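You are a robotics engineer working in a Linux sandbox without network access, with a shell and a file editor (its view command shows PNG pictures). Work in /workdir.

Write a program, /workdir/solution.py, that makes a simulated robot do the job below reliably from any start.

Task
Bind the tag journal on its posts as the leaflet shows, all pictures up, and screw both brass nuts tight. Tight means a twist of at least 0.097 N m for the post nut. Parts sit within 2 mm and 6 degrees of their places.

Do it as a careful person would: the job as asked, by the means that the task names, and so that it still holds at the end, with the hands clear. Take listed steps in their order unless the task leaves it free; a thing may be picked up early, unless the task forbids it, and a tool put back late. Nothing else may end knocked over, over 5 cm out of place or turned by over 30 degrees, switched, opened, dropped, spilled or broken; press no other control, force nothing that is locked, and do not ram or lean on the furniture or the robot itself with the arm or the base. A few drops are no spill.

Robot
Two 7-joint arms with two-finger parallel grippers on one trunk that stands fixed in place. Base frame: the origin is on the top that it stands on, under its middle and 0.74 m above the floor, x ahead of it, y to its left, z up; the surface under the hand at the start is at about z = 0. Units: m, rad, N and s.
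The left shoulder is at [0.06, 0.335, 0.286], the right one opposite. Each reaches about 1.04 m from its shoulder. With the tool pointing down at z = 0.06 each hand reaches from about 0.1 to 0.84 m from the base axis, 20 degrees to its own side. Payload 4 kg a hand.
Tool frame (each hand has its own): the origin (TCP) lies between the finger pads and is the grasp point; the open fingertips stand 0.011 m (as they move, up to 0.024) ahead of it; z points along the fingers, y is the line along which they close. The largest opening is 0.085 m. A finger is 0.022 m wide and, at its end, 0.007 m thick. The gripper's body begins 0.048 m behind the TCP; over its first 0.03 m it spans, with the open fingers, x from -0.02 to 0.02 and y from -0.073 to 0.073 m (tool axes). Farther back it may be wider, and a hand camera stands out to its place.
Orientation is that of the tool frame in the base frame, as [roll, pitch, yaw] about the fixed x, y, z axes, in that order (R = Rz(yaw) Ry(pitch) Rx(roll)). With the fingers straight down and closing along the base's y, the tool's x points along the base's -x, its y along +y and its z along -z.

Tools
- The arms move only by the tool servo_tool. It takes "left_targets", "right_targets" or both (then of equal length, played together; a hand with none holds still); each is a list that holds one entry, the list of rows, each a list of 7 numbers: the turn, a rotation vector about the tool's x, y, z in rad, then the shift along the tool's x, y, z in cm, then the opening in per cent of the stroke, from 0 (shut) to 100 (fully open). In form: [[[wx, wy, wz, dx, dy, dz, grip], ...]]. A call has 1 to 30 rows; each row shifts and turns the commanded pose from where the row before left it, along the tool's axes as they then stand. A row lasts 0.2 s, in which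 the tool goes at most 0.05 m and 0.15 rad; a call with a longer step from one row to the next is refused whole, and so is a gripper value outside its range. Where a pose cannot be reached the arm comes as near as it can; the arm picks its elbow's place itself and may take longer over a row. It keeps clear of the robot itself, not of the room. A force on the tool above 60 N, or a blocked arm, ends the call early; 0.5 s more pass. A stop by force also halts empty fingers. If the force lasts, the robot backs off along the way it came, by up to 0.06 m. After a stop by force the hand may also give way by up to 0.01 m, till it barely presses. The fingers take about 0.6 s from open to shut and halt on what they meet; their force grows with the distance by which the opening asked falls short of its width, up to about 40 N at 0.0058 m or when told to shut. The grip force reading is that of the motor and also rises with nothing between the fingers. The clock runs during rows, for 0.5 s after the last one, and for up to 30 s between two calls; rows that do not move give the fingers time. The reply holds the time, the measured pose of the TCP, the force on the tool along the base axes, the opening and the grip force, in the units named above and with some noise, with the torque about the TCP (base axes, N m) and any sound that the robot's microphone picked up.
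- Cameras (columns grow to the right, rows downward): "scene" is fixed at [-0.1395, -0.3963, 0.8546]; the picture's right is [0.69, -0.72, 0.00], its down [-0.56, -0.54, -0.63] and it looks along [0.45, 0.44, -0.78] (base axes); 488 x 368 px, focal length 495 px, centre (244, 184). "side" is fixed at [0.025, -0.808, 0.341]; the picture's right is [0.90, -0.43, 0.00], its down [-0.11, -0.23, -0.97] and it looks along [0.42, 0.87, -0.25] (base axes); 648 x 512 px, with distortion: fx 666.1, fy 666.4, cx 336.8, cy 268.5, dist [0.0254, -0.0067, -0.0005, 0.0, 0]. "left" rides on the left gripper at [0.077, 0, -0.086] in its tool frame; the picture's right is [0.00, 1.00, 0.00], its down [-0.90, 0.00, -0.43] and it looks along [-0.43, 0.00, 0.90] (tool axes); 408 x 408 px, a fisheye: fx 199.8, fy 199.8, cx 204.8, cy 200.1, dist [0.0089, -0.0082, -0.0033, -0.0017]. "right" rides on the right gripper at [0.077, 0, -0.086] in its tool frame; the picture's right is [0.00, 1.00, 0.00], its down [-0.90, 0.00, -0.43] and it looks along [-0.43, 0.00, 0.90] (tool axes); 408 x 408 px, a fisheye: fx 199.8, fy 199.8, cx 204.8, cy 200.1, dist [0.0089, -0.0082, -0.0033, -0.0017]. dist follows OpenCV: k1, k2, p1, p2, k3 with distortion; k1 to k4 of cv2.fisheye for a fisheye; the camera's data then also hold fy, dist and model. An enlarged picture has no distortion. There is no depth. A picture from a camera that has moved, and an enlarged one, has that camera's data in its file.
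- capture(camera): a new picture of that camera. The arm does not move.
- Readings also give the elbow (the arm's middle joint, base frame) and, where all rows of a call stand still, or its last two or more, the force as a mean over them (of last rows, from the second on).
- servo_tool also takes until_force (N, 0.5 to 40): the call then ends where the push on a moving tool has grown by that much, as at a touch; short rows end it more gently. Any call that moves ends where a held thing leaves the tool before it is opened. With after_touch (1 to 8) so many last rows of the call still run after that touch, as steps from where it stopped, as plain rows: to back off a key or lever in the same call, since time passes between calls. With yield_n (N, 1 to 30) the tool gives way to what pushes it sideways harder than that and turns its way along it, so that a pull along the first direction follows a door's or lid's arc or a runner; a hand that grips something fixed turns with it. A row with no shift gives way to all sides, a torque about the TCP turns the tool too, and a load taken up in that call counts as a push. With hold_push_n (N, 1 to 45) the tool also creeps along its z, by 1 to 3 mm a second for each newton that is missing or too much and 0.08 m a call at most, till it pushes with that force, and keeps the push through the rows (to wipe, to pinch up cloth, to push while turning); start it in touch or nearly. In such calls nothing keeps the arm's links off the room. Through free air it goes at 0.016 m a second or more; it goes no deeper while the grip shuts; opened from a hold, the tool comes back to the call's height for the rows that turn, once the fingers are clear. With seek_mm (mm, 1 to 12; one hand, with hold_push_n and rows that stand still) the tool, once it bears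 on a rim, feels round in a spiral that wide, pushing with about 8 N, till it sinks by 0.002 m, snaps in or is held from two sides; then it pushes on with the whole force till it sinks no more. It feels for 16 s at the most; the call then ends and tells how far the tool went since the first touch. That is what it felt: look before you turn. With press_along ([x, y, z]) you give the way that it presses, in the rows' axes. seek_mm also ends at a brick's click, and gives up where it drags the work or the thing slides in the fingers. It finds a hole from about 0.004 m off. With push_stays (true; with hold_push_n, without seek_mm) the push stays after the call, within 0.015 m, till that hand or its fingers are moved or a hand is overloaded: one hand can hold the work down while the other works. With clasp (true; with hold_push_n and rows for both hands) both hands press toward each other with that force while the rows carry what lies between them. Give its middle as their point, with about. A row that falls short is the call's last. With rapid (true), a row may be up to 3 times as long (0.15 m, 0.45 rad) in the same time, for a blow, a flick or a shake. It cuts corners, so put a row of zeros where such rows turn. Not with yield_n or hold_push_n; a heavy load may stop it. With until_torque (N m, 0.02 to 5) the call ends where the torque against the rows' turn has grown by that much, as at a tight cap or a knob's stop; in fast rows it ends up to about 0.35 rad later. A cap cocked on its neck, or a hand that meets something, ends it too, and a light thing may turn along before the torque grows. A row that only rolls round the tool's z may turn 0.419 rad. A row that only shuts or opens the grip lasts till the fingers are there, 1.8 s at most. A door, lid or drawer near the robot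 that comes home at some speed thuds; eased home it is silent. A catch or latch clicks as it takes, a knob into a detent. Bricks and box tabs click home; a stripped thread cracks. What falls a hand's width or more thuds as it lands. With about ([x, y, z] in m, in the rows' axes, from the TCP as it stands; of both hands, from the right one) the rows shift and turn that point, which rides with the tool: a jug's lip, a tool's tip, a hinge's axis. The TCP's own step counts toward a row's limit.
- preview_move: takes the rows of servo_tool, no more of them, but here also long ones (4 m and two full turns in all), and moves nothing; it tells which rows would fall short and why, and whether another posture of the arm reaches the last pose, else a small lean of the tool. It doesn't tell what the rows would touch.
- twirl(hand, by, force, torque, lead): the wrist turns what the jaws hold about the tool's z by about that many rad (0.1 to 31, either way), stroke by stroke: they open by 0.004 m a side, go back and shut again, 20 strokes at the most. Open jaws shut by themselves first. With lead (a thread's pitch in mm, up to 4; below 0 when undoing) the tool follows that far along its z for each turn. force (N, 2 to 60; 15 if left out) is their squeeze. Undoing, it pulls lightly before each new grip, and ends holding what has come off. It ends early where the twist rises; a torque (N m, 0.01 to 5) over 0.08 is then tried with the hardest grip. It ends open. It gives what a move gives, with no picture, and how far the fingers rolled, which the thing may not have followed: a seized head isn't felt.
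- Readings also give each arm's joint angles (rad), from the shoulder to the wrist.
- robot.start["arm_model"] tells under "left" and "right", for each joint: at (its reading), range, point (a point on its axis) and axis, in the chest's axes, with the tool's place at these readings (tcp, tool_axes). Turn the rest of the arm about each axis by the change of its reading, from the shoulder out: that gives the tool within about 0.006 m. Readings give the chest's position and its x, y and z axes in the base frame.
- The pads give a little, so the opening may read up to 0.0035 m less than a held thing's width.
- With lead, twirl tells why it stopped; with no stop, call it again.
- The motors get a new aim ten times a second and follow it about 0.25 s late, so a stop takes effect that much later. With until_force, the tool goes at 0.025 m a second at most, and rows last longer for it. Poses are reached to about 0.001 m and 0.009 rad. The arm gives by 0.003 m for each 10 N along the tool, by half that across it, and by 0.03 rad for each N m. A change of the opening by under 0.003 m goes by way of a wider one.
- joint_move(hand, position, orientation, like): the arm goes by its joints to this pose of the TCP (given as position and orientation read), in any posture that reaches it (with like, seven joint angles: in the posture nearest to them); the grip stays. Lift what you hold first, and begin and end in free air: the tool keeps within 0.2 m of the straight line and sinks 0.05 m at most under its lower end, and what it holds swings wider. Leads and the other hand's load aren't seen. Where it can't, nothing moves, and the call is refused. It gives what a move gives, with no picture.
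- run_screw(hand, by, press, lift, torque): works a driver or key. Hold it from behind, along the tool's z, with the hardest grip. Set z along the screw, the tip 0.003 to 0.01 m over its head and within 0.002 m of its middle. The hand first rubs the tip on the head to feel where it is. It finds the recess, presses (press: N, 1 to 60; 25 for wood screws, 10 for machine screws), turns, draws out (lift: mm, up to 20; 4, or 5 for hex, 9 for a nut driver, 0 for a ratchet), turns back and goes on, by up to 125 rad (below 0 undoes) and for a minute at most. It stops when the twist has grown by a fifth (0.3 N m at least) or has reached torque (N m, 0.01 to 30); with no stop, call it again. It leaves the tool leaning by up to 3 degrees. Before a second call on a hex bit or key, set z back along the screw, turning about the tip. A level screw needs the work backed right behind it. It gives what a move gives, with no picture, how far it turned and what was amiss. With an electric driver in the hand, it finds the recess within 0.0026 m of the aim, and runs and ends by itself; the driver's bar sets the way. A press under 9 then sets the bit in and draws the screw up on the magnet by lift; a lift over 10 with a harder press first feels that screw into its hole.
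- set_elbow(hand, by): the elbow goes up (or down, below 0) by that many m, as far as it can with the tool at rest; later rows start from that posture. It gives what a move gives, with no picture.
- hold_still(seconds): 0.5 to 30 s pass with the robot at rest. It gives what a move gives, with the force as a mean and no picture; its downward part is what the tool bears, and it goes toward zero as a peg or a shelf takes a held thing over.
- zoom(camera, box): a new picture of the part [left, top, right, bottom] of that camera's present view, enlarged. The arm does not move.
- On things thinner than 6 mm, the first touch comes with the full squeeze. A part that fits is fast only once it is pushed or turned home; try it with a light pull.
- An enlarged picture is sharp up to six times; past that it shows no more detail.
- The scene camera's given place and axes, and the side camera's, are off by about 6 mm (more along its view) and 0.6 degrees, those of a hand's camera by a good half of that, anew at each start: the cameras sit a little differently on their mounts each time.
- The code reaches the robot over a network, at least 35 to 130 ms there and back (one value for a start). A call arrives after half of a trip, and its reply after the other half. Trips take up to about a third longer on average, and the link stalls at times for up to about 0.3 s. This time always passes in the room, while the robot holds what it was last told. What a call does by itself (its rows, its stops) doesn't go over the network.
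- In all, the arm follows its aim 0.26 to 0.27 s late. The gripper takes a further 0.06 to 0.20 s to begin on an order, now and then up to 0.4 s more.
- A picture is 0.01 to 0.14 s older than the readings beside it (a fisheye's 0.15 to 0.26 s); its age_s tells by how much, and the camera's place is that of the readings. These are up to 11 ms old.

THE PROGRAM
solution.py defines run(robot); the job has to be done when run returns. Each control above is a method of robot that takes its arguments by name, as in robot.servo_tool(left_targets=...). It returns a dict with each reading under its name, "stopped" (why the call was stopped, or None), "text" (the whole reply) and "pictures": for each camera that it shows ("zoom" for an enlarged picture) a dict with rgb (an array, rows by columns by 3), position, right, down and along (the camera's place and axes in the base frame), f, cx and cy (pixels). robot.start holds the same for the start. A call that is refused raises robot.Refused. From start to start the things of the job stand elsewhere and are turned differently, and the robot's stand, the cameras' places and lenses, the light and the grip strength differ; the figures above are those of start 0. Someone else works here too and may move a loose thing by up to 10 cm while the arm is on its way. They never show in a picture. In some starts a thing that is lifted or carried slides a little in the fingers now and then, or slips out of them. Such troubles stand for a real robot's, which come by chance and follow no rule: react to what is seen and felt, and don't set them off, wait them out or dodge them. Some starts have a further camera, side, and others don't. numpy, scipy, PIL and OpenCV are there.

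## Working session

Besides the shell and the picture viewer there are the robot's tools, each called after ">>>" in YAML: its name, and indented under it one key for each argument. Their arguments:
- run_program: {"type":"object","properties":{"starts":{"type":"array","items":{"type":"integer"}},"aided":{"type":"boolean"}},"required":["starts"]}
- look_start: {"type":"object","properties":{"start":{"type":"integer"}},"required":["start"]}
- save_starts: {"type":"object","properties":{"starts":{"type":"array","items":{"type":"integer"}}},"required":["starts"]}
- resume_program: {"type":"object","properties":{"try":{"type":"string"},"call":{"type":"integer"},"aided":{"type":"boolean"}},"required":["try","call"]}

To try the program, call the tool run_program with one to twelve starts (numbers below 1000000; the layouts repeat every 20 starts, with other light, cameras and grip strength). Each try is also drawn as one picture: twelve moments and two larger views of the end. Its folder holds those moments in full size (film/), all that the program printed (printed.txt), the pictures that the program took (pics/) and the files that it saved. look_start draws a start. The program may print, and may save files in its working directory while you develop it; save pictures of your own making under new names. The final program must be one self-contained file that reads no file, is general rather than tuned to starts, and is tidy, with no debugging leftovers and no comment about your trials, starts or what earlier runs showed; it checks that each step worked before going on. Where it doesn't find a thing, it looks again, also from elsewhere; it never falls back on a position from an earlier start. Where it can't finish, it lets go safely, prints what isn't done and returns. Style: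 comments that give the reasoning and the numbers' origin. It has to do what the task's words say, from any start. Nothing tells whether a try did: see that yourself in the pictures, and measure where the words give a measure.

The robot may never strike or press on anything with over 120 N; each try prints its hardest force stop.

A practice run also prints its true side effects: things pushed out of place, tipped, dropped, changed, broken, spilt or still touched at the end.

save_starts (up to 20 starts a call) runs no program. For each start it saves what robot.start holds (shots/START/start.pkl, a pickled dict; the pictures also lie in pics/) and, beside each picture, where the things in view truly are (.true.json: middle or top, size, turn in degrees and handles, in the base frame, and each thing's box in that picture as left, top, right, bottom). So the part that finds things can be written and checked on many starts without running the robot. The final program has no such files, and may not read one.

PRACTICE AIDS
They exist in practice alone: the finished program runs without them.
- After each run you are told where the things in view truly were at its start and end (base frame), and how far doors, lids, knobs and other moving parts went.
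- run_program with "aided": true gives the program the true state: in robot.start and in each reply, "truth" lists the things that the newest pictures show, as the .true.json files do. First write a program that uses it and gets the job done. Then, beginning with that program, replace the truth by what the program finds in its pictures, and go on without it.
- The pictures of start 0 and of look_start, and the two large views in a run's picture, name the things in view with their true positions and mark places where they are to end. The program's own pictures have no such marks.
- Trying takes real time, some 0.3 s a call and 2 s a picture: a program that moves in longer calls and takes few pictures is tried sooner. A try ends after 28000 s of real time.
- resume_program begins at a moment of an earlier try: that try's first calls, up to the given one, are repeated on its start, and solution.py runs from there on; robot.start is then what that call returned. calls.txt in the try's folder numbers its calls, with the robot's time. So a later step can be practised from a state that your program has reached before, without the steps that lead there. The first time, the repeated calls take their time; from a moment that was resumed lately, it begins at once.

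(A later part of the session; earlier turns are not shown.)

```bash
cd /workdir/dev; wc -l src/*.py; cat src/a_head.py src/b_robot.py
```

```text
  106 src/a_head.py
  279 src/b_robot.py
  122 src/c_view.py
  303 src/d_shape.py
   82 src/e_nut.py
  221 src/f_bench.py
  154 src/g_stack.py
  245 src/h_nuts.py
   42 src/z_run.py
 1554 total
"""Bind the tag journal: stack its parts on the two posts and screw the cap nuts tight.

Everything is found with the two hand cameras. Each of them is first calibrated on the
back cover, because a hole leaves only 0.5 mm round its post. Every part is then looked
at before it is gripped, again in the fingers over the posts, and once more on the stack.
Units are m, rad and N; a pose is a 4 x 4 matrix in the base frame.
"""
from collections import namedtuple
from dataclasses import dataclass, replace
from functools import partial
from itertools import product

import cv2
import numpy as np
from scipy.ndimage import gaussian_filter1d
from scipy.optimize import least_squares
from scipy.spatial.distance import cdist
from scipy.spatial.transform import Rotation

MM = 0.001
UP = np.array([0.0, 0.0, 1.0])


class Trouble(Exception):
    """A step did not work; whoever catches this looks again and decides what follows."""


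# ------------------------------------------------------------------------------ geometry

def frame(position=(0, 0, 0), axes=np.eye(3)):
    pose = np.eye(4)
    pose[:3, :3], pose[:3, 3] = axes, position
    return pose


def turn(axis, angle):
    return Rotation.from_euler(axis, angle).as_matrix()


def apply(pose, points):
    return np.asarray(points) @ pose[:3, :3].T + pose[:3, 3]


def inverse(pose):
    return frame(-pose[:3, :3].T @ pose[:3, 3], pose[:3, :3].T)


def shifted(pose, by):
    return frame(pose[:3, 3] + by, pose[:3, :3])


def nudged(pose, change):
    """The pose after a shift (first three numbers) and a turn, both along its own axes."""
    return pose @ frame(change[:3], Rotation.from_rotvec(change[3:6]).as_matrix())


def turn_between(a, b):
    return Rotation.from_matrix(a[:3, :3].T @ b[:3, :3]).as_rotvec()


def distance(a, b):
    return float(np.linalg.norm(a[:3, 3] - b[:3, 3]))


def is_near(a, b, shift, angle):
    return distance(a, b) < shift and np.linalg.norm(turn_between(a, b)) < angle


def wrapped(angle):
    return (angle + np.pi) % (2 * np.pi) - np.pi


def yaw_of(pose):
    return float(np.arctan2(pose[1, 0], pose[0, 0]))


def levelled(pose):
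    return frame(pose[:3, 3], turn("z", yaw_of(pose)))


def hand_axes(heading, lean=0.0):
    """Fingers down, camera toward the heading; a lean above 0 swings the camera upward."""
    return turn("z", heading) @ np.diag([1.0, -1.0, -1.0]) @ turn("y", lean)


def between(start, goal, share, spin=0.0):
    """The pose that share of the way from start to goal, turning by spin about the vertical."""
    rest = turn_between(frame(axes=turn("z", spin)) @ start, goal)
    return frame((1 - share) * start[:3, 3] + share * goal[:3, 3],
                 turn("z", share * spin) @ start[:3, :3]
                 @ Rotation.from_rotvec(share * rest).as_matrix())


def line(start, goal, step, spin=0.0):
    """Poses from start to goal, at most step and 0.13 rad apart. They begin and end slowly:
    after a sudden stop the arm rests up to 3 mm off, after a gentle one under 1 mm."""
    angle = abs(spin) + np.linalg.norm(turn_between(frame(axes=turn("z", spin)) @ start, goal))
    count = int(np.pi / 2 * max(distance(start, goal) / step, angle / 0.13)) + 3
    return [between(start, goal, (1 - np.cos(np.pi * (k + 1) / count)) / 2, spin)
            for k in range(count)]


def box_distance(points, low, high):
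    return np.linalg.norm(np.maximum(np.maximum(low - points, points - high), 0), axis=-1)


# ----------------------------------------------------------------------------- the robot

# Link lengths and the shoulder's place, from the arm model in robot.start.
SHOULDER = np.array([0.06, 0.335, 0.286])
UPPER_ARM, FOREARM, WRIST_TO_TCP = 0.421, 0.314, 0.3095
# The elbow's stop and the stretched arm keep the wrist 0.235 to 0.735 m from the shoulder.
REACH = (0.245, 0.715)
WRIST_BEND = 1.95            # joint 6 stops at 2.04
WRIST_ROLL = 2.55            # joint 7 stops at 3.05; the elbow's place is worth up to 0.5
STROKE = 0.085
FINGER_HALF_WIDTH = 0.011
SLACK = 0.012                # on their way to a thing the fingers stand this much wider than it
CAMERA = frame([0.0768, 0.0, -0.086],
               turn("y", -0.4447) @ turn("z", np.pi / 2))    # in the tool frame, as given
# Balls (x, y, z, radius in the tool frame) round knuckles, body, camera, boxes and wrist.
HAND_BALLS = np.array([
    [0, 0.05, -0.05, 0.023], [0, -0.05, -0.05, 0.023], [0, 0, -0.1, 0.04],
    [0.083, 0, -0.098, 0.025], [-0.05, 0, -0.095, 0.032], [0.06, 0.025, -0.155, 0.033],
    [0.06, -0.025, -0.155, 0.033], [0, 0, -0.16, 0.046], [0, 0, -0.21, 0.046],
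    [0, 0, -0.26, 0.046], [0, 0, -0.31, 0.05]])
TRAVEL_HEIGHT = 0.118        # TCP height at which the fingertips clear a nut on its post


def finger_length(gap):
    """How far the fingertips stand ahead of the TCP: they swing on 57 mm links (fitted to
    touches on the table; it gives the stated 0.011 m when open and 0.024 m when shut)."""
    return float(np.sqrt(0.05715 ** 2 - (gap / 2 - 0.005) ** 2) - 0.0325)


def raised(pose):
    return shifted(pose, UP * max(TRAVEL_HEIGHT - pose[2, 3], 0))


class Arm:
    """One arm: moves in absolute poses, its readings, and pictures from its camera."""

    def __init__(self, robot, name):
        self.robot, self.name = robot, name
        self.side = 1 if name == "left" else -1
        self.shoulder = SHOULDER * [1, self.side, 1]
        self.mount = np.zeros(6)     # how the camera truly sits, against its stated place
        self.jig = None              # the posts as this arm's own readings place them
        self.lane = (0.2, 0.38)      # the range of x that is free for going sideways
        self.barred = []             # poses that it has fallen short of
        self.parked = False
        self.picked_at = None        # where the thing in the fingers was taken from
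        self.opening = 100.0
        self.read(robot.start)
        self.aim = self.pose.copy()  # the commanded pose, from which the next row starts
        self.first_view = View(robot.start["pictures"][name], self)
        self.white = table_colour(self.first_view)

    def read(self, reply):
        axes = Rotation.from_euler("xyz", reply[self.name + "_orientation"]).as_matrix()
        self.pose = frame(reply[self.name + "_position"], axes)
        self.gap = reply[self.name + "_finger_gap"]
        self.joints = reply[self.name + "_joint angles"]
        self.force = np.array(reply.get(self.name + "_mean force", reply[self.name + "_force"]))
        return reply

    def posture(self, pose):
        """The wrist's place, bend and roll at a pose, with the elbow upward."""
        wrist = pose[:3, 3] - WRIST_TO_TCP * pose[:3, 2]
        span = np.linalg.norm(wrist - self.shoulder)
        out = (wrist - self.shoulder) / span
        rise = UP - out * out[2]
        ahead = (UPPER_ARM ** 2 - FOREARM ** 2 + span ** 2) / (2 * span)
        height = np.sqrt(max(UPPER_ARM ** 2 - ahead ** 2, 0))
        elbow = self.shoulder + out * ahead + rise / np.linalg.norm(rise) * height
        bend = np.arccos(np.clip(pose[:3, 2] @ (wrist - elbow) / FOREARM, -1, 1))
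        across = pose[:3, :3].T @ np.cross(UP, out)
        return wrist, bend, -np.arctan2(across[0], -across[1])

    def reaches(self, pose):
        wrist, bend, roll = self.posture(pose)
        return (REACH[0] < np.linalg.norm(wrist - self.shoulder) < REACH[1]
                and bend < WRIST_BEND and abs(roll) < WRIST_ROLL
                and not any(is_near(pose, other, 0.06, 0.15) for other in self.barred))

    def within_reach(self, pose):
        """The pose, pushed outward if it lies too near the shoulder for the elbow's stop."""
        out = self.posture(pose)[0] - self.shoulder
        lack = np.sqrt(max(REACH[0] ** 2 - out[2] ** 2, 0)) / np.hypot(*out[:2]) - 1
        return shifted(pose, out * [1, 1, 0] * max(lack, 0))

    def follow(self, path, **options):
        """Run through the poses, a row each. Returns why the arm stopped early, or None."""
        rows = [[*map(float, turn_between(a, b)), *map(float, (inverse(a) @ b)[:3, 3] * 100),
                 self.opening] for a, b in zip([self.aim] + path, path)]
        self.parked = False
        for first in range(0, len(rows), 30):
            targets = {self.name + "_targets": [rows[first:first + 30]]}
            stopped = self.read(self.robot.servo_tool(**targets, **options))["stopped"]
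            if stopped:
                self.take_up_aim(path[-1])
                return stopped
        self.aim = path[-1].copy()
        return None

    def take_up_aim(self, goal):
        """After a stop the commanded pose lies on the way, as far along as the tool got."""
        way = (goal - self.aim)[:3, 3] / max(distance(goal, self.aim), 1e-9)
        on_line = shifted(self.aim, way * (way @ (self.pose - self.aim)[:3, 3]))
        self.aim = on_line if self.is_at(on_line) else self.pose.copy()

    def is_at(self, pose):
        return is_near(self.pose, pose, 2.5 * MM, 0.02)

    def arrive(self, path):
        """Follow a path through free air and rest, so that a picture, which is 0.2 s old,
        agrees with the camera's place."""
        goal = path[-1]
        for _ in range(3):
            stopped = self.follow(path + [goal] * 3)
            if stopped:
                raise Trouble(f"the {self.name} arm stopped: {stopped}")
            if self.is_at(goal):
                # The commanded pose cannot be read, and the joints move in steps worth up
                # to 1 mm, so each rest corrects only a share of the estimate.
                self.aim = between(self.aim, self.pose, 0.25)
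                return
            self.aim = self.pose.copy()
            path = line(self.aim, goal, 0.01)
        self.barred.append(goal)
        raise Trouble(f"the {self.name} arm fell short of its goal")

    def move(self, goal, step=0.015):
        self.arrive(line(self.aim, goal, step))

    def feel(self, goal, force, step=2 * MM):
        """Go straight toward a pose until a touch; returns why it stopped early, or None."""
        count = int(distance(self.aim, goal) / step) + 1
        return self.follow([between(self.aim, goal, (k + 1) / count) for k in range(count)],
                           until_force=force)

    def wiggle(self, sway, twist=0.0, rise=-1.7 * MM):
        """Sway to and fro three times and twist once about the vertical, rising meanwhile.
        Sinking by 1.7 mm instead, the arm bears down with up to 5 N."""
        phases, heights = np.arange(1, 25) * np.pi / 12, np.linspace(0.3, 1, 24) * rise
        self.follow([frame(self.aim[:3, 3] + sway * np.sin(3 * phase) + UP * height,
                           turn("z", twist * np.sin(phase)) @ self.aim[:3, :3])
                     for phase, height in zip(phases, heights)])

    def turn_on(self, axis, angle):
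        """Turn what the fingers hold clockwise about an upright axis, bearing down with 3 N."""
        stopped = self.follow([frame(axis, turn("z", -part_way)) @ frame(-axis) @ self.aim
                               for part_way in np.linspace(0, angle, 30)], hold_push_n=3)
        self.aim = self.pose.copy()      # the tool has crept by an unknown amount
        if stopped:
            raise Trouble(f"the {self.name} arm stopped: {stopped}")

    def twirl(self, by, torque, pitch):
        """Screw a thing on stroke by stroke; tells whether its twist rose to that torque."""
        reply = self.read(self.robot.twirl(hand=self.name, by=by, torque=torque, lead=pitch / MM))
        self.aim, self.opening = self.pose.copy(), self.gap / STROKE * 100
        return "rose to the torque" in (reply["stopped"] or "")

    def travel(self, goal):
        """Go up, into the free lane, along it, out and down to a pose, turning in the lane
        the way that the wrist has room for."""
        def in_lane(pose):
            return shifted(raised(pose), [np.clip(pose[0, 3], *self.lane) - pose[0, 3], 0, 0])

        spin = wrapped(np.arctan2(goal[1, 1], goal[0, 1])
                       - np.arctan2(self.aim[1, 1], self.aim[0, 1]))
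        ways = [list(map(self.within_reach, line(in_lane(self.aim), in_lane(goal), 0.04, angle)))
                for angle in (spin, spin - np.copysign(2 * np.pi, spin))]
        along = min(ways, key=self.roll_needed)
        if np.linalg.norm((self.aim - goal)[:2, 3]) < 0.04 and abs(spin) < 0.3:
            along = []      # nearly straight above or below: no need for the lane
        stops = [self.aim, raised(self.aim)] + along + [raised(goal), goal]
        path = []
        for a, b in zip(stops, stops[1:]):
            if not is_near(a, b, 0.1 * MM, 0.001):
                one_row = is_near(a, b, 0.045, 0.14) and any(b is pose for pose in along[1:])
                path += [b] if one_row else line(a, b, 0.03)
        self.arrive(path + [goal])

    def roll_needed(self, path):
        rolls = np.unwrap([self.posture(pose)[2] for pose in [self.aim] + path])
        turns = round((self.side * self.joints[6] - rolls[0]) / (2 * np.pi))
        return abs(rolls[-1] + 2 * np.pi * turns)

    def park(self):
        """Wait high up and to the side. There, well above everything, a move by the joints
        also brings the elbow back on top, from which it strays as the arm works."""
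        if self.parked:
            return
        goal = frame([0.38, 0.48 * self.side, 0.34], hand_axes(0.0))
        self.travel(goal)
        if abs(self.joints[2]) > 0.4 or self.joints[1] < 0:
            self.read(self.robot.joint_move(
                hand=self.name, position=goal[:3, 3].tolist(),
                orientation=[np.pi, 0.0, 0.0], like=[-0.43, 0.15, 0.0, 1.5, 0.0, 1.5, 0.43]))
            self.aim = goal
        self.parked = True

    def set_gap(self, gap):
        self.opening = float(np.clip(gap / STROKE * 100, 0, 100))
        self.follow([self.aim] * 3)

    def holds(self, width):
        """The pads give, so the opening reads up to 3.5 mm less than a held thing's width."""
        return width - 4.5 * MM < self.gap < width + 1.5 * MM

    def open_for(self, width):
        """The fingers go to this opening during the next move."""
        self.opening = min((width + SLACK) / STROKE * 100, 100.0)

    def come_down(self, goal, beyond):
        """Go over a pose and feel down to it and this shift beyond, slowly for the last 12 mm.
        Tells whether something was touched."""
        near = shifted(goal, UP * 0.012)
        self.travel(raised(goal))
        if self.feel(near, 5, 5 * MM):
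            return True
        self.move(near)
        return bool(self.feel(shifted(goal, beyond), 3))

    def pick_up(self, ways, width, spare):
        """Grip a thing of this width in the first of these ways in which the fingertips get
        down to within spare of their goal, and return that way."""
        self.open_for(width)
        growth = finger_length(width) - finger_length(width + SLACK)    # they lengthen as they shut
        blocked = []
        for way in ways:
            tips = apply(way.pose, [[0, s * (width + SLACK) / 2, finger_length(width)]
                                    for s in (1, -1)])
            if any(cdist(tips, others).min(axis=1).max() < 5 * MM for others in blocked):
                continue
            goal, ahead = way.pose, way.pose[:3, 2] * growth
            if self.come_down(goal, ahead):
                goal = shifted(self.aim, -ahead)     # shutting, they are to brush what they met
            if (goal - way.pose)[2, 3] < spare:
                self.follow([goal] * 2)
                self.grip(width)
                return way
            blocked.append(tips)
            self.move(raised(self.aim))
        raise Trouble("there is no room for the fingers")

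    def grip(self, width):
        self.picked_at = None
        self.set_gap(0)
        if not self.holds(width):
            self.set_gap(max(width, self.gap) + SLACK)
            raise Trouble("the fingers missed")
        self.picked_at = self.aim.copy()

    def in_fingers(self, place):
        """Where the middle of a thing at this place comes to lie, in the tool frame, once
        the fingers have centred it."""
        return apply(inverse(self.pose), place) * [1, 0, 1]

    def release(self):
        self.set_gap(self.gap + 0.010)
        self.picked_at = None
        self.move(raised(self.aim))

    def set_down(self, goal):
        """Go over to a pose and feel down till what the fingers hold stands there."""
        self.come_down(goal, -UP * 0.02)

    def zoom(self, points):
        """An enlarged picture that just holds these points."""
        height, width = self.first_view.rgb.shape[:2]
        camera = nudged(self.pose @ CAMERA, self.mount)
        pixels = to_pixels(self.first_view.lens, apply(inverse(camera), points))
        low, high = pixels.min(axis=0), pixels.max(axis=0)
        half = np.maximum((high - low) / 2, width / 12)     # past six times it shows no more
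        box = np.clip(np.r_[(low + high) / 2 - half, (low + high) / 2 + half],
                      [0, 0, 20, 20], [width - 20, height - 20, width, height])
        reply = self.robot.zoom(camera=self.name, box=[int(round(v)) for v in box])
        return View(reply["pictures"]["zoom"], self)

    def look_at(self, part, pose, margin):
        return self.zoom(apply(pose, part.corners(margin)))
```

```bash
cd /workdir/dev; cat src/c_view.py src/d_shape.py
```

```text
# ------------------------------------------------------------------------------ pictures

# Colours as log(red / green), log(blue / green) and log(green), each less the table's:
# so taken they hardly change with the light or the camera. Medians over sample pictures.
COLOURS = {
    "table": (0.0, 0.0, -0.1), "mat": (-0.03, 0.07, -0.5), "board": (0.14, -0.28, -0.2),
    "paper": (0.055, -0.13, 0.0), "walnut": (0.19, -0.10, -0.85), "black": (0.04, -0.01, -1.2),
    "pink": (0.32, 0.05, -0.28), "yellow": (0.12, -0.54, -0.2), "blue": (-0.20, 0.17, -0.26),
    "orange": (0.37, -0.43, -0.36), "green": (-0.27, -0.15, -0.65),
    "leather": (0.50, -0.40, -0.75), "sage": (-0.12, -0.07, -0.35)}
COLOUR_SPREAD = np.array([0.04, 0.05, 0.22])    # shadows change the last one most
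SHEEN = 0.1    # the lamp's gleam adds white to a colour, about this share of the table's


def to_pixels(lens, points):
    """Project points given in the camera's axes; pixel (0, 0) is centred on (0, 0)."""
    x, y, z = np.moveaxis(points, -1, 0)
    if lens.get("model") == "fisheye":
        radius = np.hypot(x, y) + 1e-12
        angle = np.arctan2(radius, z)
        scale = angle * np.polyval([*lens["dist"][::-1], 1], angle ** 2) / radius
    else:
        scale = 1 / np.maximum(z, 1e-6)
    return np.stack([x * scale * lens["f"] + lens["cx"] - 0.5,
                     y * scale * lens.get("fy", lens["f"]) + lens["cy"] - 0.5], axis=-1)


def sample(image, pixels):
    pixels = pixels.astype(np.float32)
    rows = pixels.reshape(-1, pixels.shape[-2], 2)
    values = cv2.remap(image, rows, None, cv2.INTER_LINEAR, borderMode=cv2.BORDER_REPLICATE)
    return values.reshape(pixels.shape[:-1] + image.shape[2:])


def log_colour(rgb):
    red, green, blue = np.moveaxis(np.log(rgb + 1), -1, 0)
    return np.stack([red - green, blue - green, green], axis=-1)


def grid(x_range, y_range, z, cell):
    x, y = np.meshgrid(np.arange(*x_range, cell), np.arange(*y_range, cell))
    return np.stack([x, y, np.full_like(x, z)], axis=-1)


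class View:
    """A picture from the camera of a hand at rest, with the place it was taken from."""

    def __init__(self, picture, arm):
        self.lens, self.arm = picture, arm
        self.rgb = picture["rgb"].astype(np.float32)
        # The picture's axes are finer than the arm's reading. Its place is not used: on the
        # gripper that may be some millimetres from CAMERA, and the calibration finds it anyway.
        axes = np.column_stack([picture["right"], picture["down"], picture["along"]])
        axes = Rotation.from_matrix(axes).as_matrix()
        self.tool = frame(arm.pose[:3, 3], axes @ CAMERA[:3, :3].T)
        self.given = self.tool @ CAMERA
        self.gap = arm.gap
        self.any_colour = None       # each pixel's likeness to all known colours together

    @property
    def camera(self):
        return nudged(self.given, self.arm.mount)

    def project(self, points):
        return to_pixels(self.lens, apply(inverse(self.camera), points))

    def pixel_size(self, point):
        return float(np.linalg.norm(point - self.given[:3, 3]) / self.lens["f"])

    def shows(self, points, margin=0.7 * MM):
        """Which points are in the picture and not behind the hand's own body or fingers."""
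        pixels = self.project(points)
        seen = ((pixels > 2) & (pixels < np.array(self.rgb.shape[1::-1]) - 3)).all(axis=-1)
        sight = apply(inverse(self.camera), points)
        seen &= sight[..., 2] > 0.53 * np.linalg.norm(sight, axis=-1)    # the lens's circle
        eye = apply(inverse(self.tool), self.camera[:3, 3])
        rays = apply(inverse(self.tool), points) - eye + 1e-9
        inner, tip = self.gap / 2 - margin, finger_length(self.gap) + margin
        wide = FINGER_HALF_WIDTH + margin
        blocks = [((-0.04, -0.08, -0.2), (0.021, 0.08, -0.047))]
        for s in (1, -1):    # each side's finger, and the links behind it
            blocks.append(((-wide, s * inner, -0.06), (wide, s * (self.gap / 2 + 0.011), tip)))
            blocks.append(((-0.02, s * (inner + 0.006), -0.06), (0.02, s * 0.08, tip - 0.036)))
        for low, high in blocks:
            a, b = (low - eye) / rays, (high - eye) / rays
            enter, leave = np.minimum(a, b).max(axis=-1), np.maximum(a, b).min(axis=-1)
            seen &= (enter > leave) | (enter > 1) | (leave < 0)
        return seen

    def colours(self):
        return log_colour(cv2.GaussianBlur(self.rgb, (0, 0), 0.7)) - np.float32(self.arm.white)

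    def share(self, names):
        """For each pixel, how surely it has one of these colours and no other (0 to 1)."""
        colours = self.colours()
        if names == "brass":     # it has every brightness, but always far less blue than the boards
            return np.clip((-colours[..., 1] - 0.35) / 0.3, 0, 1)
        if self.any_colour is None:
            self.any_colour = sum(colour_likeness(colours, mean) for mean in COLOURS.values())
        own = sum(colour_likeness(colours, COLOURS[name]) for name in names.split())
        return own / self.any_colour


def colour_likeness(colours, mean):
    """A long-tailed bell round a known colour, drawn out the way that a gleam changes it."""
    rgb = np.exp(np.array([mean[0], 0, mean[1]]) + mean[2])
    gleam = log_colour(255 * (rgb + SHEEN)) - log_colour(255 * rgb)
    whiten = np.linalg.cholesky(np.linalg.inv(np.diag(COLOUR_SPREAD ** 2) + np.outer(gleam, gleam)))
    off = (colours - np.float32(mean)) @ np.float32(whiten)
    return (1 + (off ** 2).sum(axis=-1) / 4) ** -4


def table_colour(view):
    """Most of what a camera sees from above is the grey table: the commonest light tint."""
    points = grid((0.1, 0.6), (-0.6, 0.6), 0.0, 0.005)
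    rgb = sample(view.rgb, view.project(points))[view.shows(points)]
    colours = log_colour(rgb[rgb.max(axis=1) < 250])
    colours = colours[colours[:, 2] > np.median(colours[:, 2]) - 0.2]
    grey = colours[colours[:, 1] > np.percentile(colours[:, 1], 80) - 0.1]
    return np.r_[np.median(grey[:, :2], axis=0), np.percentile(grey[:, 2], 70)]


# ----------------------------------------------------------------- shapes and their poses

POST_SPACING, POST_HEIGHT = 0.037, 0.040
HOLE_RADIUS = 0.003


@dataclass(frozen=True)
class Part:
    """A flat part, as measured in close-ups. Its origin is on its top face, midway between
    the holes; x runs from there to the free end, y from hole to hole."""
    name: str
    colour: str
    length: tuple           # from and to, along x
    half_width: float
    thickness: float
    picture: tuple = None   # a light patch in the colour: x from and to, half its width
    line: tuple = None      # a printed frame: x from and to, half its width, 1 if it is dark
    hidden: float = -1.0    # up to this x its edges do not show

    @property
    def is_strip(self):
        return self.length[1] < 0.01

    @property
    def middle(self):
        return np.array([sum(self.length) / 2, 0.0, 0.0])

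    def corners(self, margin):
        return np.array([[x, y, z] for x in (self.length[0] - margin, self.length[1] + margin)
                         for y in (-self.half_width - margin, self.half_width + margin)
                         for z in (0, -self.thickness)])


def page(colour):
    return Part(colour + " page block", colour, (-0.007, 0.0992), 0.027, 0.004,
                (0.065, 0.089, 0.014), (0.0101, 0.0951, 0.0235, 1))


SPACER = Part("spacer strip", "black", (-0.007, 0.007), 0.027, 0.003)
LEATHER = Part("leather strip", "leather", (-0.007, 0.007), 0.027, 0.003)
FRONT_COVER = Part("front cover", "green", (-0.011, 0.103), 0.029, 0.003,
                   (0.036, 0.074, 0.012), (0.0131, 0.0969, 0.024, -1))
# The jig shows as a walnut plate round the back cover; both share the parts' origin.
JIG = Part("binding jig", "walnut", (-0.038, 0.130), 0.057, 0.029, (-0.014, 0.106, 0.032))
ENDPAPER = Part("endpaper", "paper table board", (-0.007, 0.099), 0.025, 0.0)
BACK_COVER_TOP, BOARD_TOP, PART_TOP = 0.029, 0.008, 0.019    # parts lie on low rests
# Steps 2 to 11 of the leaflet; step 1, the back cover, lies ready in the jig.
STEPS = [page("pink"), SPACER, page("yellow"), SPACER, page("blue"), SPACER, page("orange"),
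         SPACER, FRONT_COVER, LEATHER]
# How far a part may be from where it is expected: three shifts and three turns.
LYING_FLAT = [8 * MM, 8 * MM, 6 * MM, 0.01, 0.01, 0.1]
LYING_ANYHOW = [0.015, 0.015, 0.015, 0.2, 0.15, 0.15]
AS_EXPECTED = [2 * MM] * 3 + [0.03] * 3
SLID = [6 * MM] * 3 + [0.15] * 3
ON_THE_STACK = [3 * MM, 3 * MM, 0.3 * MM, 0.001, 0.001, 0.04]
STACK_MOVED = [0.012, 0.012, 0.3 * MM, 0.001, 0.001, 0.1]


def sides(x_from, x_to, half_width, inset, spacing):
    """Points along a rectangle short of its corners, each followed by its outward normal."""
    xs = np.linspace(x_from + inset, x_to - inset, int((x_to - x_from) / spacing))
    ys = np.linspace(inset - half_width, half_width - inset, int(2 * half_width / spacing))
    return np.array([[x, s * half_width, 0, 0, s, 0] for s in (-1, 1) for x in xs]
                    + [[x, y, 0, s, 0, 0] for x, s in ((x_from, -1), (x_to, 1)) for y in ys])


def circle(radius, count):
    angles = np.arange(count) * 2 * np.pi / count
    out = np.column_stack([np.cos(angles), np.sin(angles), np.zeros(count)])
    return np.hstack([radius * out, out])


@dataclass
class Pattern:
    """Points of a thing that have a colour, and points close by that do not."""
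    colour: str
    inside: np.ndarray
    outside: np.ndarray

    def __post_init__(self):
        self.points = np.vstack([self.inside, self.outside])
        self.weights = np.r_[np.full(len(self.inside), 1 / len(self.inside)),
                             np.full(len(self.outside), -1 / len(self.outside))]


def pattern_of(part, margin):
    """Points this far to either side of the part's outline, and in its picture."""
    outline = sides(*part.length, part.half_width, margin, (2.5 if part.is_strip else 4) * MM)
    outside = outline[:, :3] + margin * outline[:, 3:]
    if part.picture:
        x_from, x_to, half = part.picture
        patch = grid((x_from + margin, x_to - margin / 2), (margin - half, half - margin / 2),
                     0.0, (x_to - x_from) / 6)
        outside = np.vstack([outside, patch.reshape(-1, 3)])
    return Pattern(part.colour, outline[:, :3] - margin * outline[:, 3:], outside)


def on_leaflet(places):
    """Places (y from its middle and height, in mm) on the leaflet's sloping face."""
    return np.array([[z / np.tan(LEAFLET_SLOPE), y, z] for y, z in places]) * MM


# The leaflet is known by the four green books in its bottom row, each with a light oval.
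LEAFLET_SLOPE, LEAFLET_SIZE = np.radians(55), np.array([0.193, 0.42, 0.265])
LEAFLET = Pattern(
    "green sage",
    on_leaflet([(y, z) for y in (-186, -116) for z in (24, 39, 54)]
               + [(-62, 62), (1, 47), (57, 42), (97, 38), (138, 42), (177, 38)]),
    on_leaflet([(-151, 39), (-31, 54), (78, 41), (158, 41), (-92, 40)]
               + [(y, z) for y in (-155, 57, 97, 145) for z in (12, 68)]))


def spot(view, pattern, yaws, height):
    """Where in a picture from above a thing may lie level at about this height: (score, pose)
    for each place."""
    cell = 0.002
    middle = pattern.points.mean(axis=0)
    places = view.camera[:3, 3] * [1, 1, 0] + grid((-0.42, 0.3), (-0.36, 0.36),
                                                   height + middle[2], cell)
    share = sample(view.share(pattern.colour), view.project(places)) * view.shows(places, 4 * MM)
    size = int(np.linalg.norm(pattern.points - middle, axis=1).max() / cell) + 1
    best, best_yaw = np.zeros_like(share), np.zeros_like(share)
    for yaw in yaws if share.max() > 0.5 else []:
        kernel = np.zeros((2 * size + 1, 2 * size + 1), np.float32)
        cells = np.round((pattern.points - middle) @ turn("z", yaw).T / cell).astype(int) + size
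        np.add.at(kernel, (cells[:, 1], cells[:, 0]), pattern.weights)
        score = cv2.filter2D(share, -1, kernel, borderType=cv2.BORDER_CONSTANT)
        best_yaw[score > best] = yaw
        best = np.maximum(best, score)
    found = []
    while best.max() > 0.25 and len(found) < 12:
        row, column = np.unravel_index(best.argmax(), best.shape)
        pose = frame(places[row, column], turn("z", best_yaw[row, column])) @ frame(-middle)
        found.append((float(best.max()), pose))
        cv2.circle(best, (int(column), int(row)), size, 0, -1)
    return found


def match_colour(views, pattern, guess, spread, blur=MM):
    """The pose near a guess at which a pattern best parts its colour from the rest, and its
    score. Poses are drawn at random, each round about the best of the round before."""
    shares = [cv2.GaussianBlur(view.share(pattern.colour), (0, 0),
                               max(blur / view.pixel_size(guess[:3, 3]), 0.5)) for view in views]
    random = np.random.default_rng(0)
    mean, scatter = np.zeros(6), np.diag(np.square(spread))
    for _ in range(8):
        tried = random.multivariate_normal(mean, scatter, 1200)
        turns = Rotation.from_rotvec(tried[:, 3:]).as_matrix()
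        placed = apply(guess, pattern.points @ turns.transpose(0, 2, 1) + tried[:, None, :3])
        scores = np.zeros(len(tried))
        for view, share in zip(views, shares):
            seen = view.shows(apply(nudged(guess, mean), pattern.points))
            if seen.mean() < 0.3:
                return guess, 0.0
            scores += (sample(share, view.project(placed[:, seen])) @ pattern.weights[seen]
                       / seen.mean() / len(views))
        best = tried[np.argsort(0.01 * ((tried / spread) ** 2).sum(axis=1) - scores)[:50]]
        mean, scatter = best.mean(axis=0), 1.5 * np.cov(best.T)
    return nudged(guess, mean), float(scores.max())


def contours(part, eye):
    """The part's edges as seen from eye (in its frame): rows of a point, the normal that
    leaves the part's colour, and a kind (0 a step, 1 a dark line, -1 a light line)."""
    outline = sides(*part.length, part.half_width, 2.5 * MM, (1.2 if part.is_strip else 3) * MM)
    if part.thickness == 0:
        return np.column_stack([outline, np.zeros(len(outline))])
    holes = np.vstack([circle(HOLE_RADIUS, 24) * [1, 1, 1, -1, -1, -1] + [0, y, 0, 0, 0, 0]
                       for y in (-POST_SPACING / 2, POST_SPACING / 2)])
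    outline_wall, hole_wall = (((eye - rim[:, :3]) * rim[:, 3:]).sum(axis=1) > 0
                               for rim in (outline, holes))
    if part.is_strip:
        # A strip's walls are as dark as its top, so where one shows its foot is the edge;
        # in a hole only that much of the foot counts as the near rim leaves in sight.
        outline[outline_wall, 2] = holes[hole_wall, 2] = -part.thickness
        sight = (eye - holes[:, :3]) / eye[2] * part.thickness * np.where(hole_wall, 1, -1)[:, None]
        through = np.linalg.norm((sight - HOLE_RADIUS * holes[:, 3:])[:, :2], axis=1) < HOLE_RADIUS
        steps = np.vstack([outline, holes[through]])
        return np.column_stack([steps, np.zeros(len(steps))])
    steps = np.vstack([outline[~outline_wall], holes])
    steps = steps[steps[:, 0] > part.hidden]
    line = sides(*part.line[:3], 5 * MM, 3 * MM)
    return np.vstack([np.column_stack([steps, np.zeros(len(steps))]),
                      np.column_stack([line, np.full(len(line), part.line[3])])])


def find_edges(view, pose, model, reach):
    """Search across each contour point in sight, this far, for the edge in the picture.
    Gives the points in sight, the pixels found, the normals there, and which were found."""
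    model = model[view.shows(apply(pose, model[:, :3]))]
    points, kinds = model[:, :3], model[:, 6:]
    if len(points) < 12:
        raise Trouble("too little of the thing is in sight")
    at = view.project(apply(pose, points))
    along = view.project(apply(pose, points + 1e-4 * np.cross(UP, model[:, 3:6]))) - at
    along /= np.linalg.norm(along, axis=1, keepdims=True)
    across = along[:, ::-1] * [1, -1]
    outward = view.project(apply(pose, points + 1e-4 * model[:, 3:6])) - at
    across *= np.sign((across * outward).sum(axis=1, keepdims=True))
    pixel = view.pixel_size(apply(pose, points.mean(axis=0)))
    span = max(reach / pixel, 1.5)
    steps = np.arange(-span - 5, span + 5, 0.25)
    lines = at[:, None] + steps[:, None] * across[:, None]
    profiles = sum(sample(view.rgb, lines + k * along[:, None]) for k in (-1, 0, 1)) / 3
    # A step is where the colour changes fastest as it leaves the part's own.
    own = sample(view.rgb, view.project(apply(pose, points - 1.5 * MM * model[:, 3:6])))
    away = np.linalg.norm(gaussian_filter1d(profiles, 4, axis=1) - np.median(own, axis=0), axis=2)
    slope = np.linalg.norm(gaussian_filter1d(profiles, 4, axis=1, order=1), axis=2) * 4
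    ridge = gaussian_filter1d(profiles.mean(axis=2), 6, order=2, truncate=6) * 32
    response = np.where(kinds == 0, slope, ridge * kinds)
    peaks = (response >= np.roll(response, 1, axis=1)) & (response > np.roll(response, -1, axis=1))
    peaks &= (kinds != 0) | (np.gradient(away, axis=1) > 0)
    merit = response * peaks * (abs(steps) <= span) * np.exp(-(steps / span) ** 2)
    # The rim of a top face is the first step on the way out, though the things behind it may
    # have stronger ones: a step counts less if the colour had already changed by 15 levels.
    changed = np.roll(np.maximum.accumulate(away, axis=1), 10, axis=1) / 15
    rim = (kinds == 0) & (points[:, 2:] == 0)
    best = np.clip((merit / (1 + rim * changed ** 2)).argmax(axis=1), 1, len(steps) - 2)
    before, top, after = (response[np.arange(len(at)), best + k] for k in (-1, 0, 1))
    offset = steps[best] + np.clip((before - after) / (before - 2 * top + after - 1e-9), -1, 1) / 8
    return points, at + offset[:, None] * across, across, merit.max(axis=1) > 0.8


def edge_errors(view, pose, edges):
    points, pixels, across, found = edges
    return ((view.project(apply(pose, points)) - pixels) * across).sum(axis=1)[found]


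def fit_edges(views, part, guess, prior, spread, first_reach):
    """Refine a pose on the part's edges; also gives the share of them that lie as they
    should, in the view that agrees least."""
    pose = guess
    pixels = [view.pixel_size(guess[:3, 3]) for view in views]
    tolerance = 0.25 * MM * len(views)    # the arm's readings at two places differ by as much
    for reach in np.geomspace(first_reach, tolerance + 0.25 * MM, 4):
        models = [contours(part, apply(inverse(pose), view.camera[:3, 3])) for view in views]
        edges = [find_edges(view, pose, model, reach) for view, model in zip(views, models)]
        scale = max(reach / max(pixels) / 4, 0.5)

        def errors(change):
            trial = nudged(pose, change)
            off = np.concatenate([edge_errors(view, trial, found)
                                  for view, found in zip(views, edges)])
            drift = np.r_[apply(inverse(prior), trial[:3, 3]), turn_between(prior, trial)]
            # Edges far off are likely false and count little (Cauchy's loss).
            softened = np.sign(off) * scale * np.sqrt(np.log1p((off / scale) ** 2))
            return np.r_[softened, drift / spread]

        pose = nudged(pose, least_squares(errors, np.zeros(6), x_scale=MM, max_nfev=25).x)
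    return pose, min((abs(edge_errors(view, pose, found)) < max(tolerance / pixel, 0.7)).sum()
                     / len(found[0]) for view, found, pixel in zip(views, edges, pixels))


def locate(views, part, guess, *spreads):
    """The part's pose near a guess, or None. A spread tells how far off each of its six
    freedoms may be; they are tried in turn until most of the part's edges are in place."""
    best, least = None, 0.4      # shadows and other shapes stay under these two limits
    for spread in map(np.array, spreads):
        if part.is_strip:
            spread[4] = 0.005    # whatever it lies on or between keeps it level across
        rough, score = match_colour(views, pattern_of(part, 2 * MM), guess, spread)
        if score > 0.42:
            # A wide search may catch on other things' edges, a narrow one miss the right ones.
            pose, agreement = max((fit_edges(views, part, rough, guess, spread, reach)
                                   for reach in (2.5 * MM, 0.8 * MM)), key=lambda fit: fit[1])
            if agreement > least:
                best, least = pose, agreement + 0.1
            if agreement > 0.7:
                break
    return best


def calibrate(arm, views, guess):
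    """Fit the camera's mount and the level back cover's pose together, on the sharp border
    of the endpaper as seen from several sides. Returns the share of edges that agree."""
    model = contours(ENDPAPER, UP)
    # The mount is stated to be off by some 3 mm and 0.006 rad, an arm's heights by under 1 mm.
    expected = np.array([3 * MM] * 3 + [0.006] * 3 + [1, 1, 0.5 * MM, 1, 0.5])

    def cover(values):
        return nudged(guess, np.r_[values[6:9], 0, 0, values[9]])

    def errors(values, edges):
        arm.mount = values[:6]
        # Blur lets the light paper look a little larger: values[10], in pixels.
        return np.concatenate([edge_errors(view, cover(values), found) + values[10]
                               for view, found in zip(views, edges)] + [values / expected / 2])

    values, edges = np.r_[arm.mount, np.zeros(5)], []
    for view in views:
        # The first search for edges needs each picture's own rough pose of the paper.
        rough, _ = match_colour([view], pattern_of(ENDPAPER, 2 * MM), guess,
                                np.array([8 * MM] * 3 + [0.01, 0.01, 0.07]))
        edges.append(find_edges(view, rough, model, 2.5 * MM))
    for reach, scale in ((1.5 * MM, 2.0), (0.8 * MM, 0.7), (0.6 * MM, 0.4), (0.6 * MM, 0.4)):
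        values = least_squares(errors, values, args=(edges,), loss="cauchy", f_scale=scale,
                               x_scale=np.minimum(expected, 0.01)).x
        arm.mount = values[:6]
        edges = [find_edges(view, cover(values), model, reach) for view in views]
    arm.jig = cover(values)
    return float((abs(errors(values, edges)) < 0.7).sum() / sum(len(e[0]) for e in edges))
```

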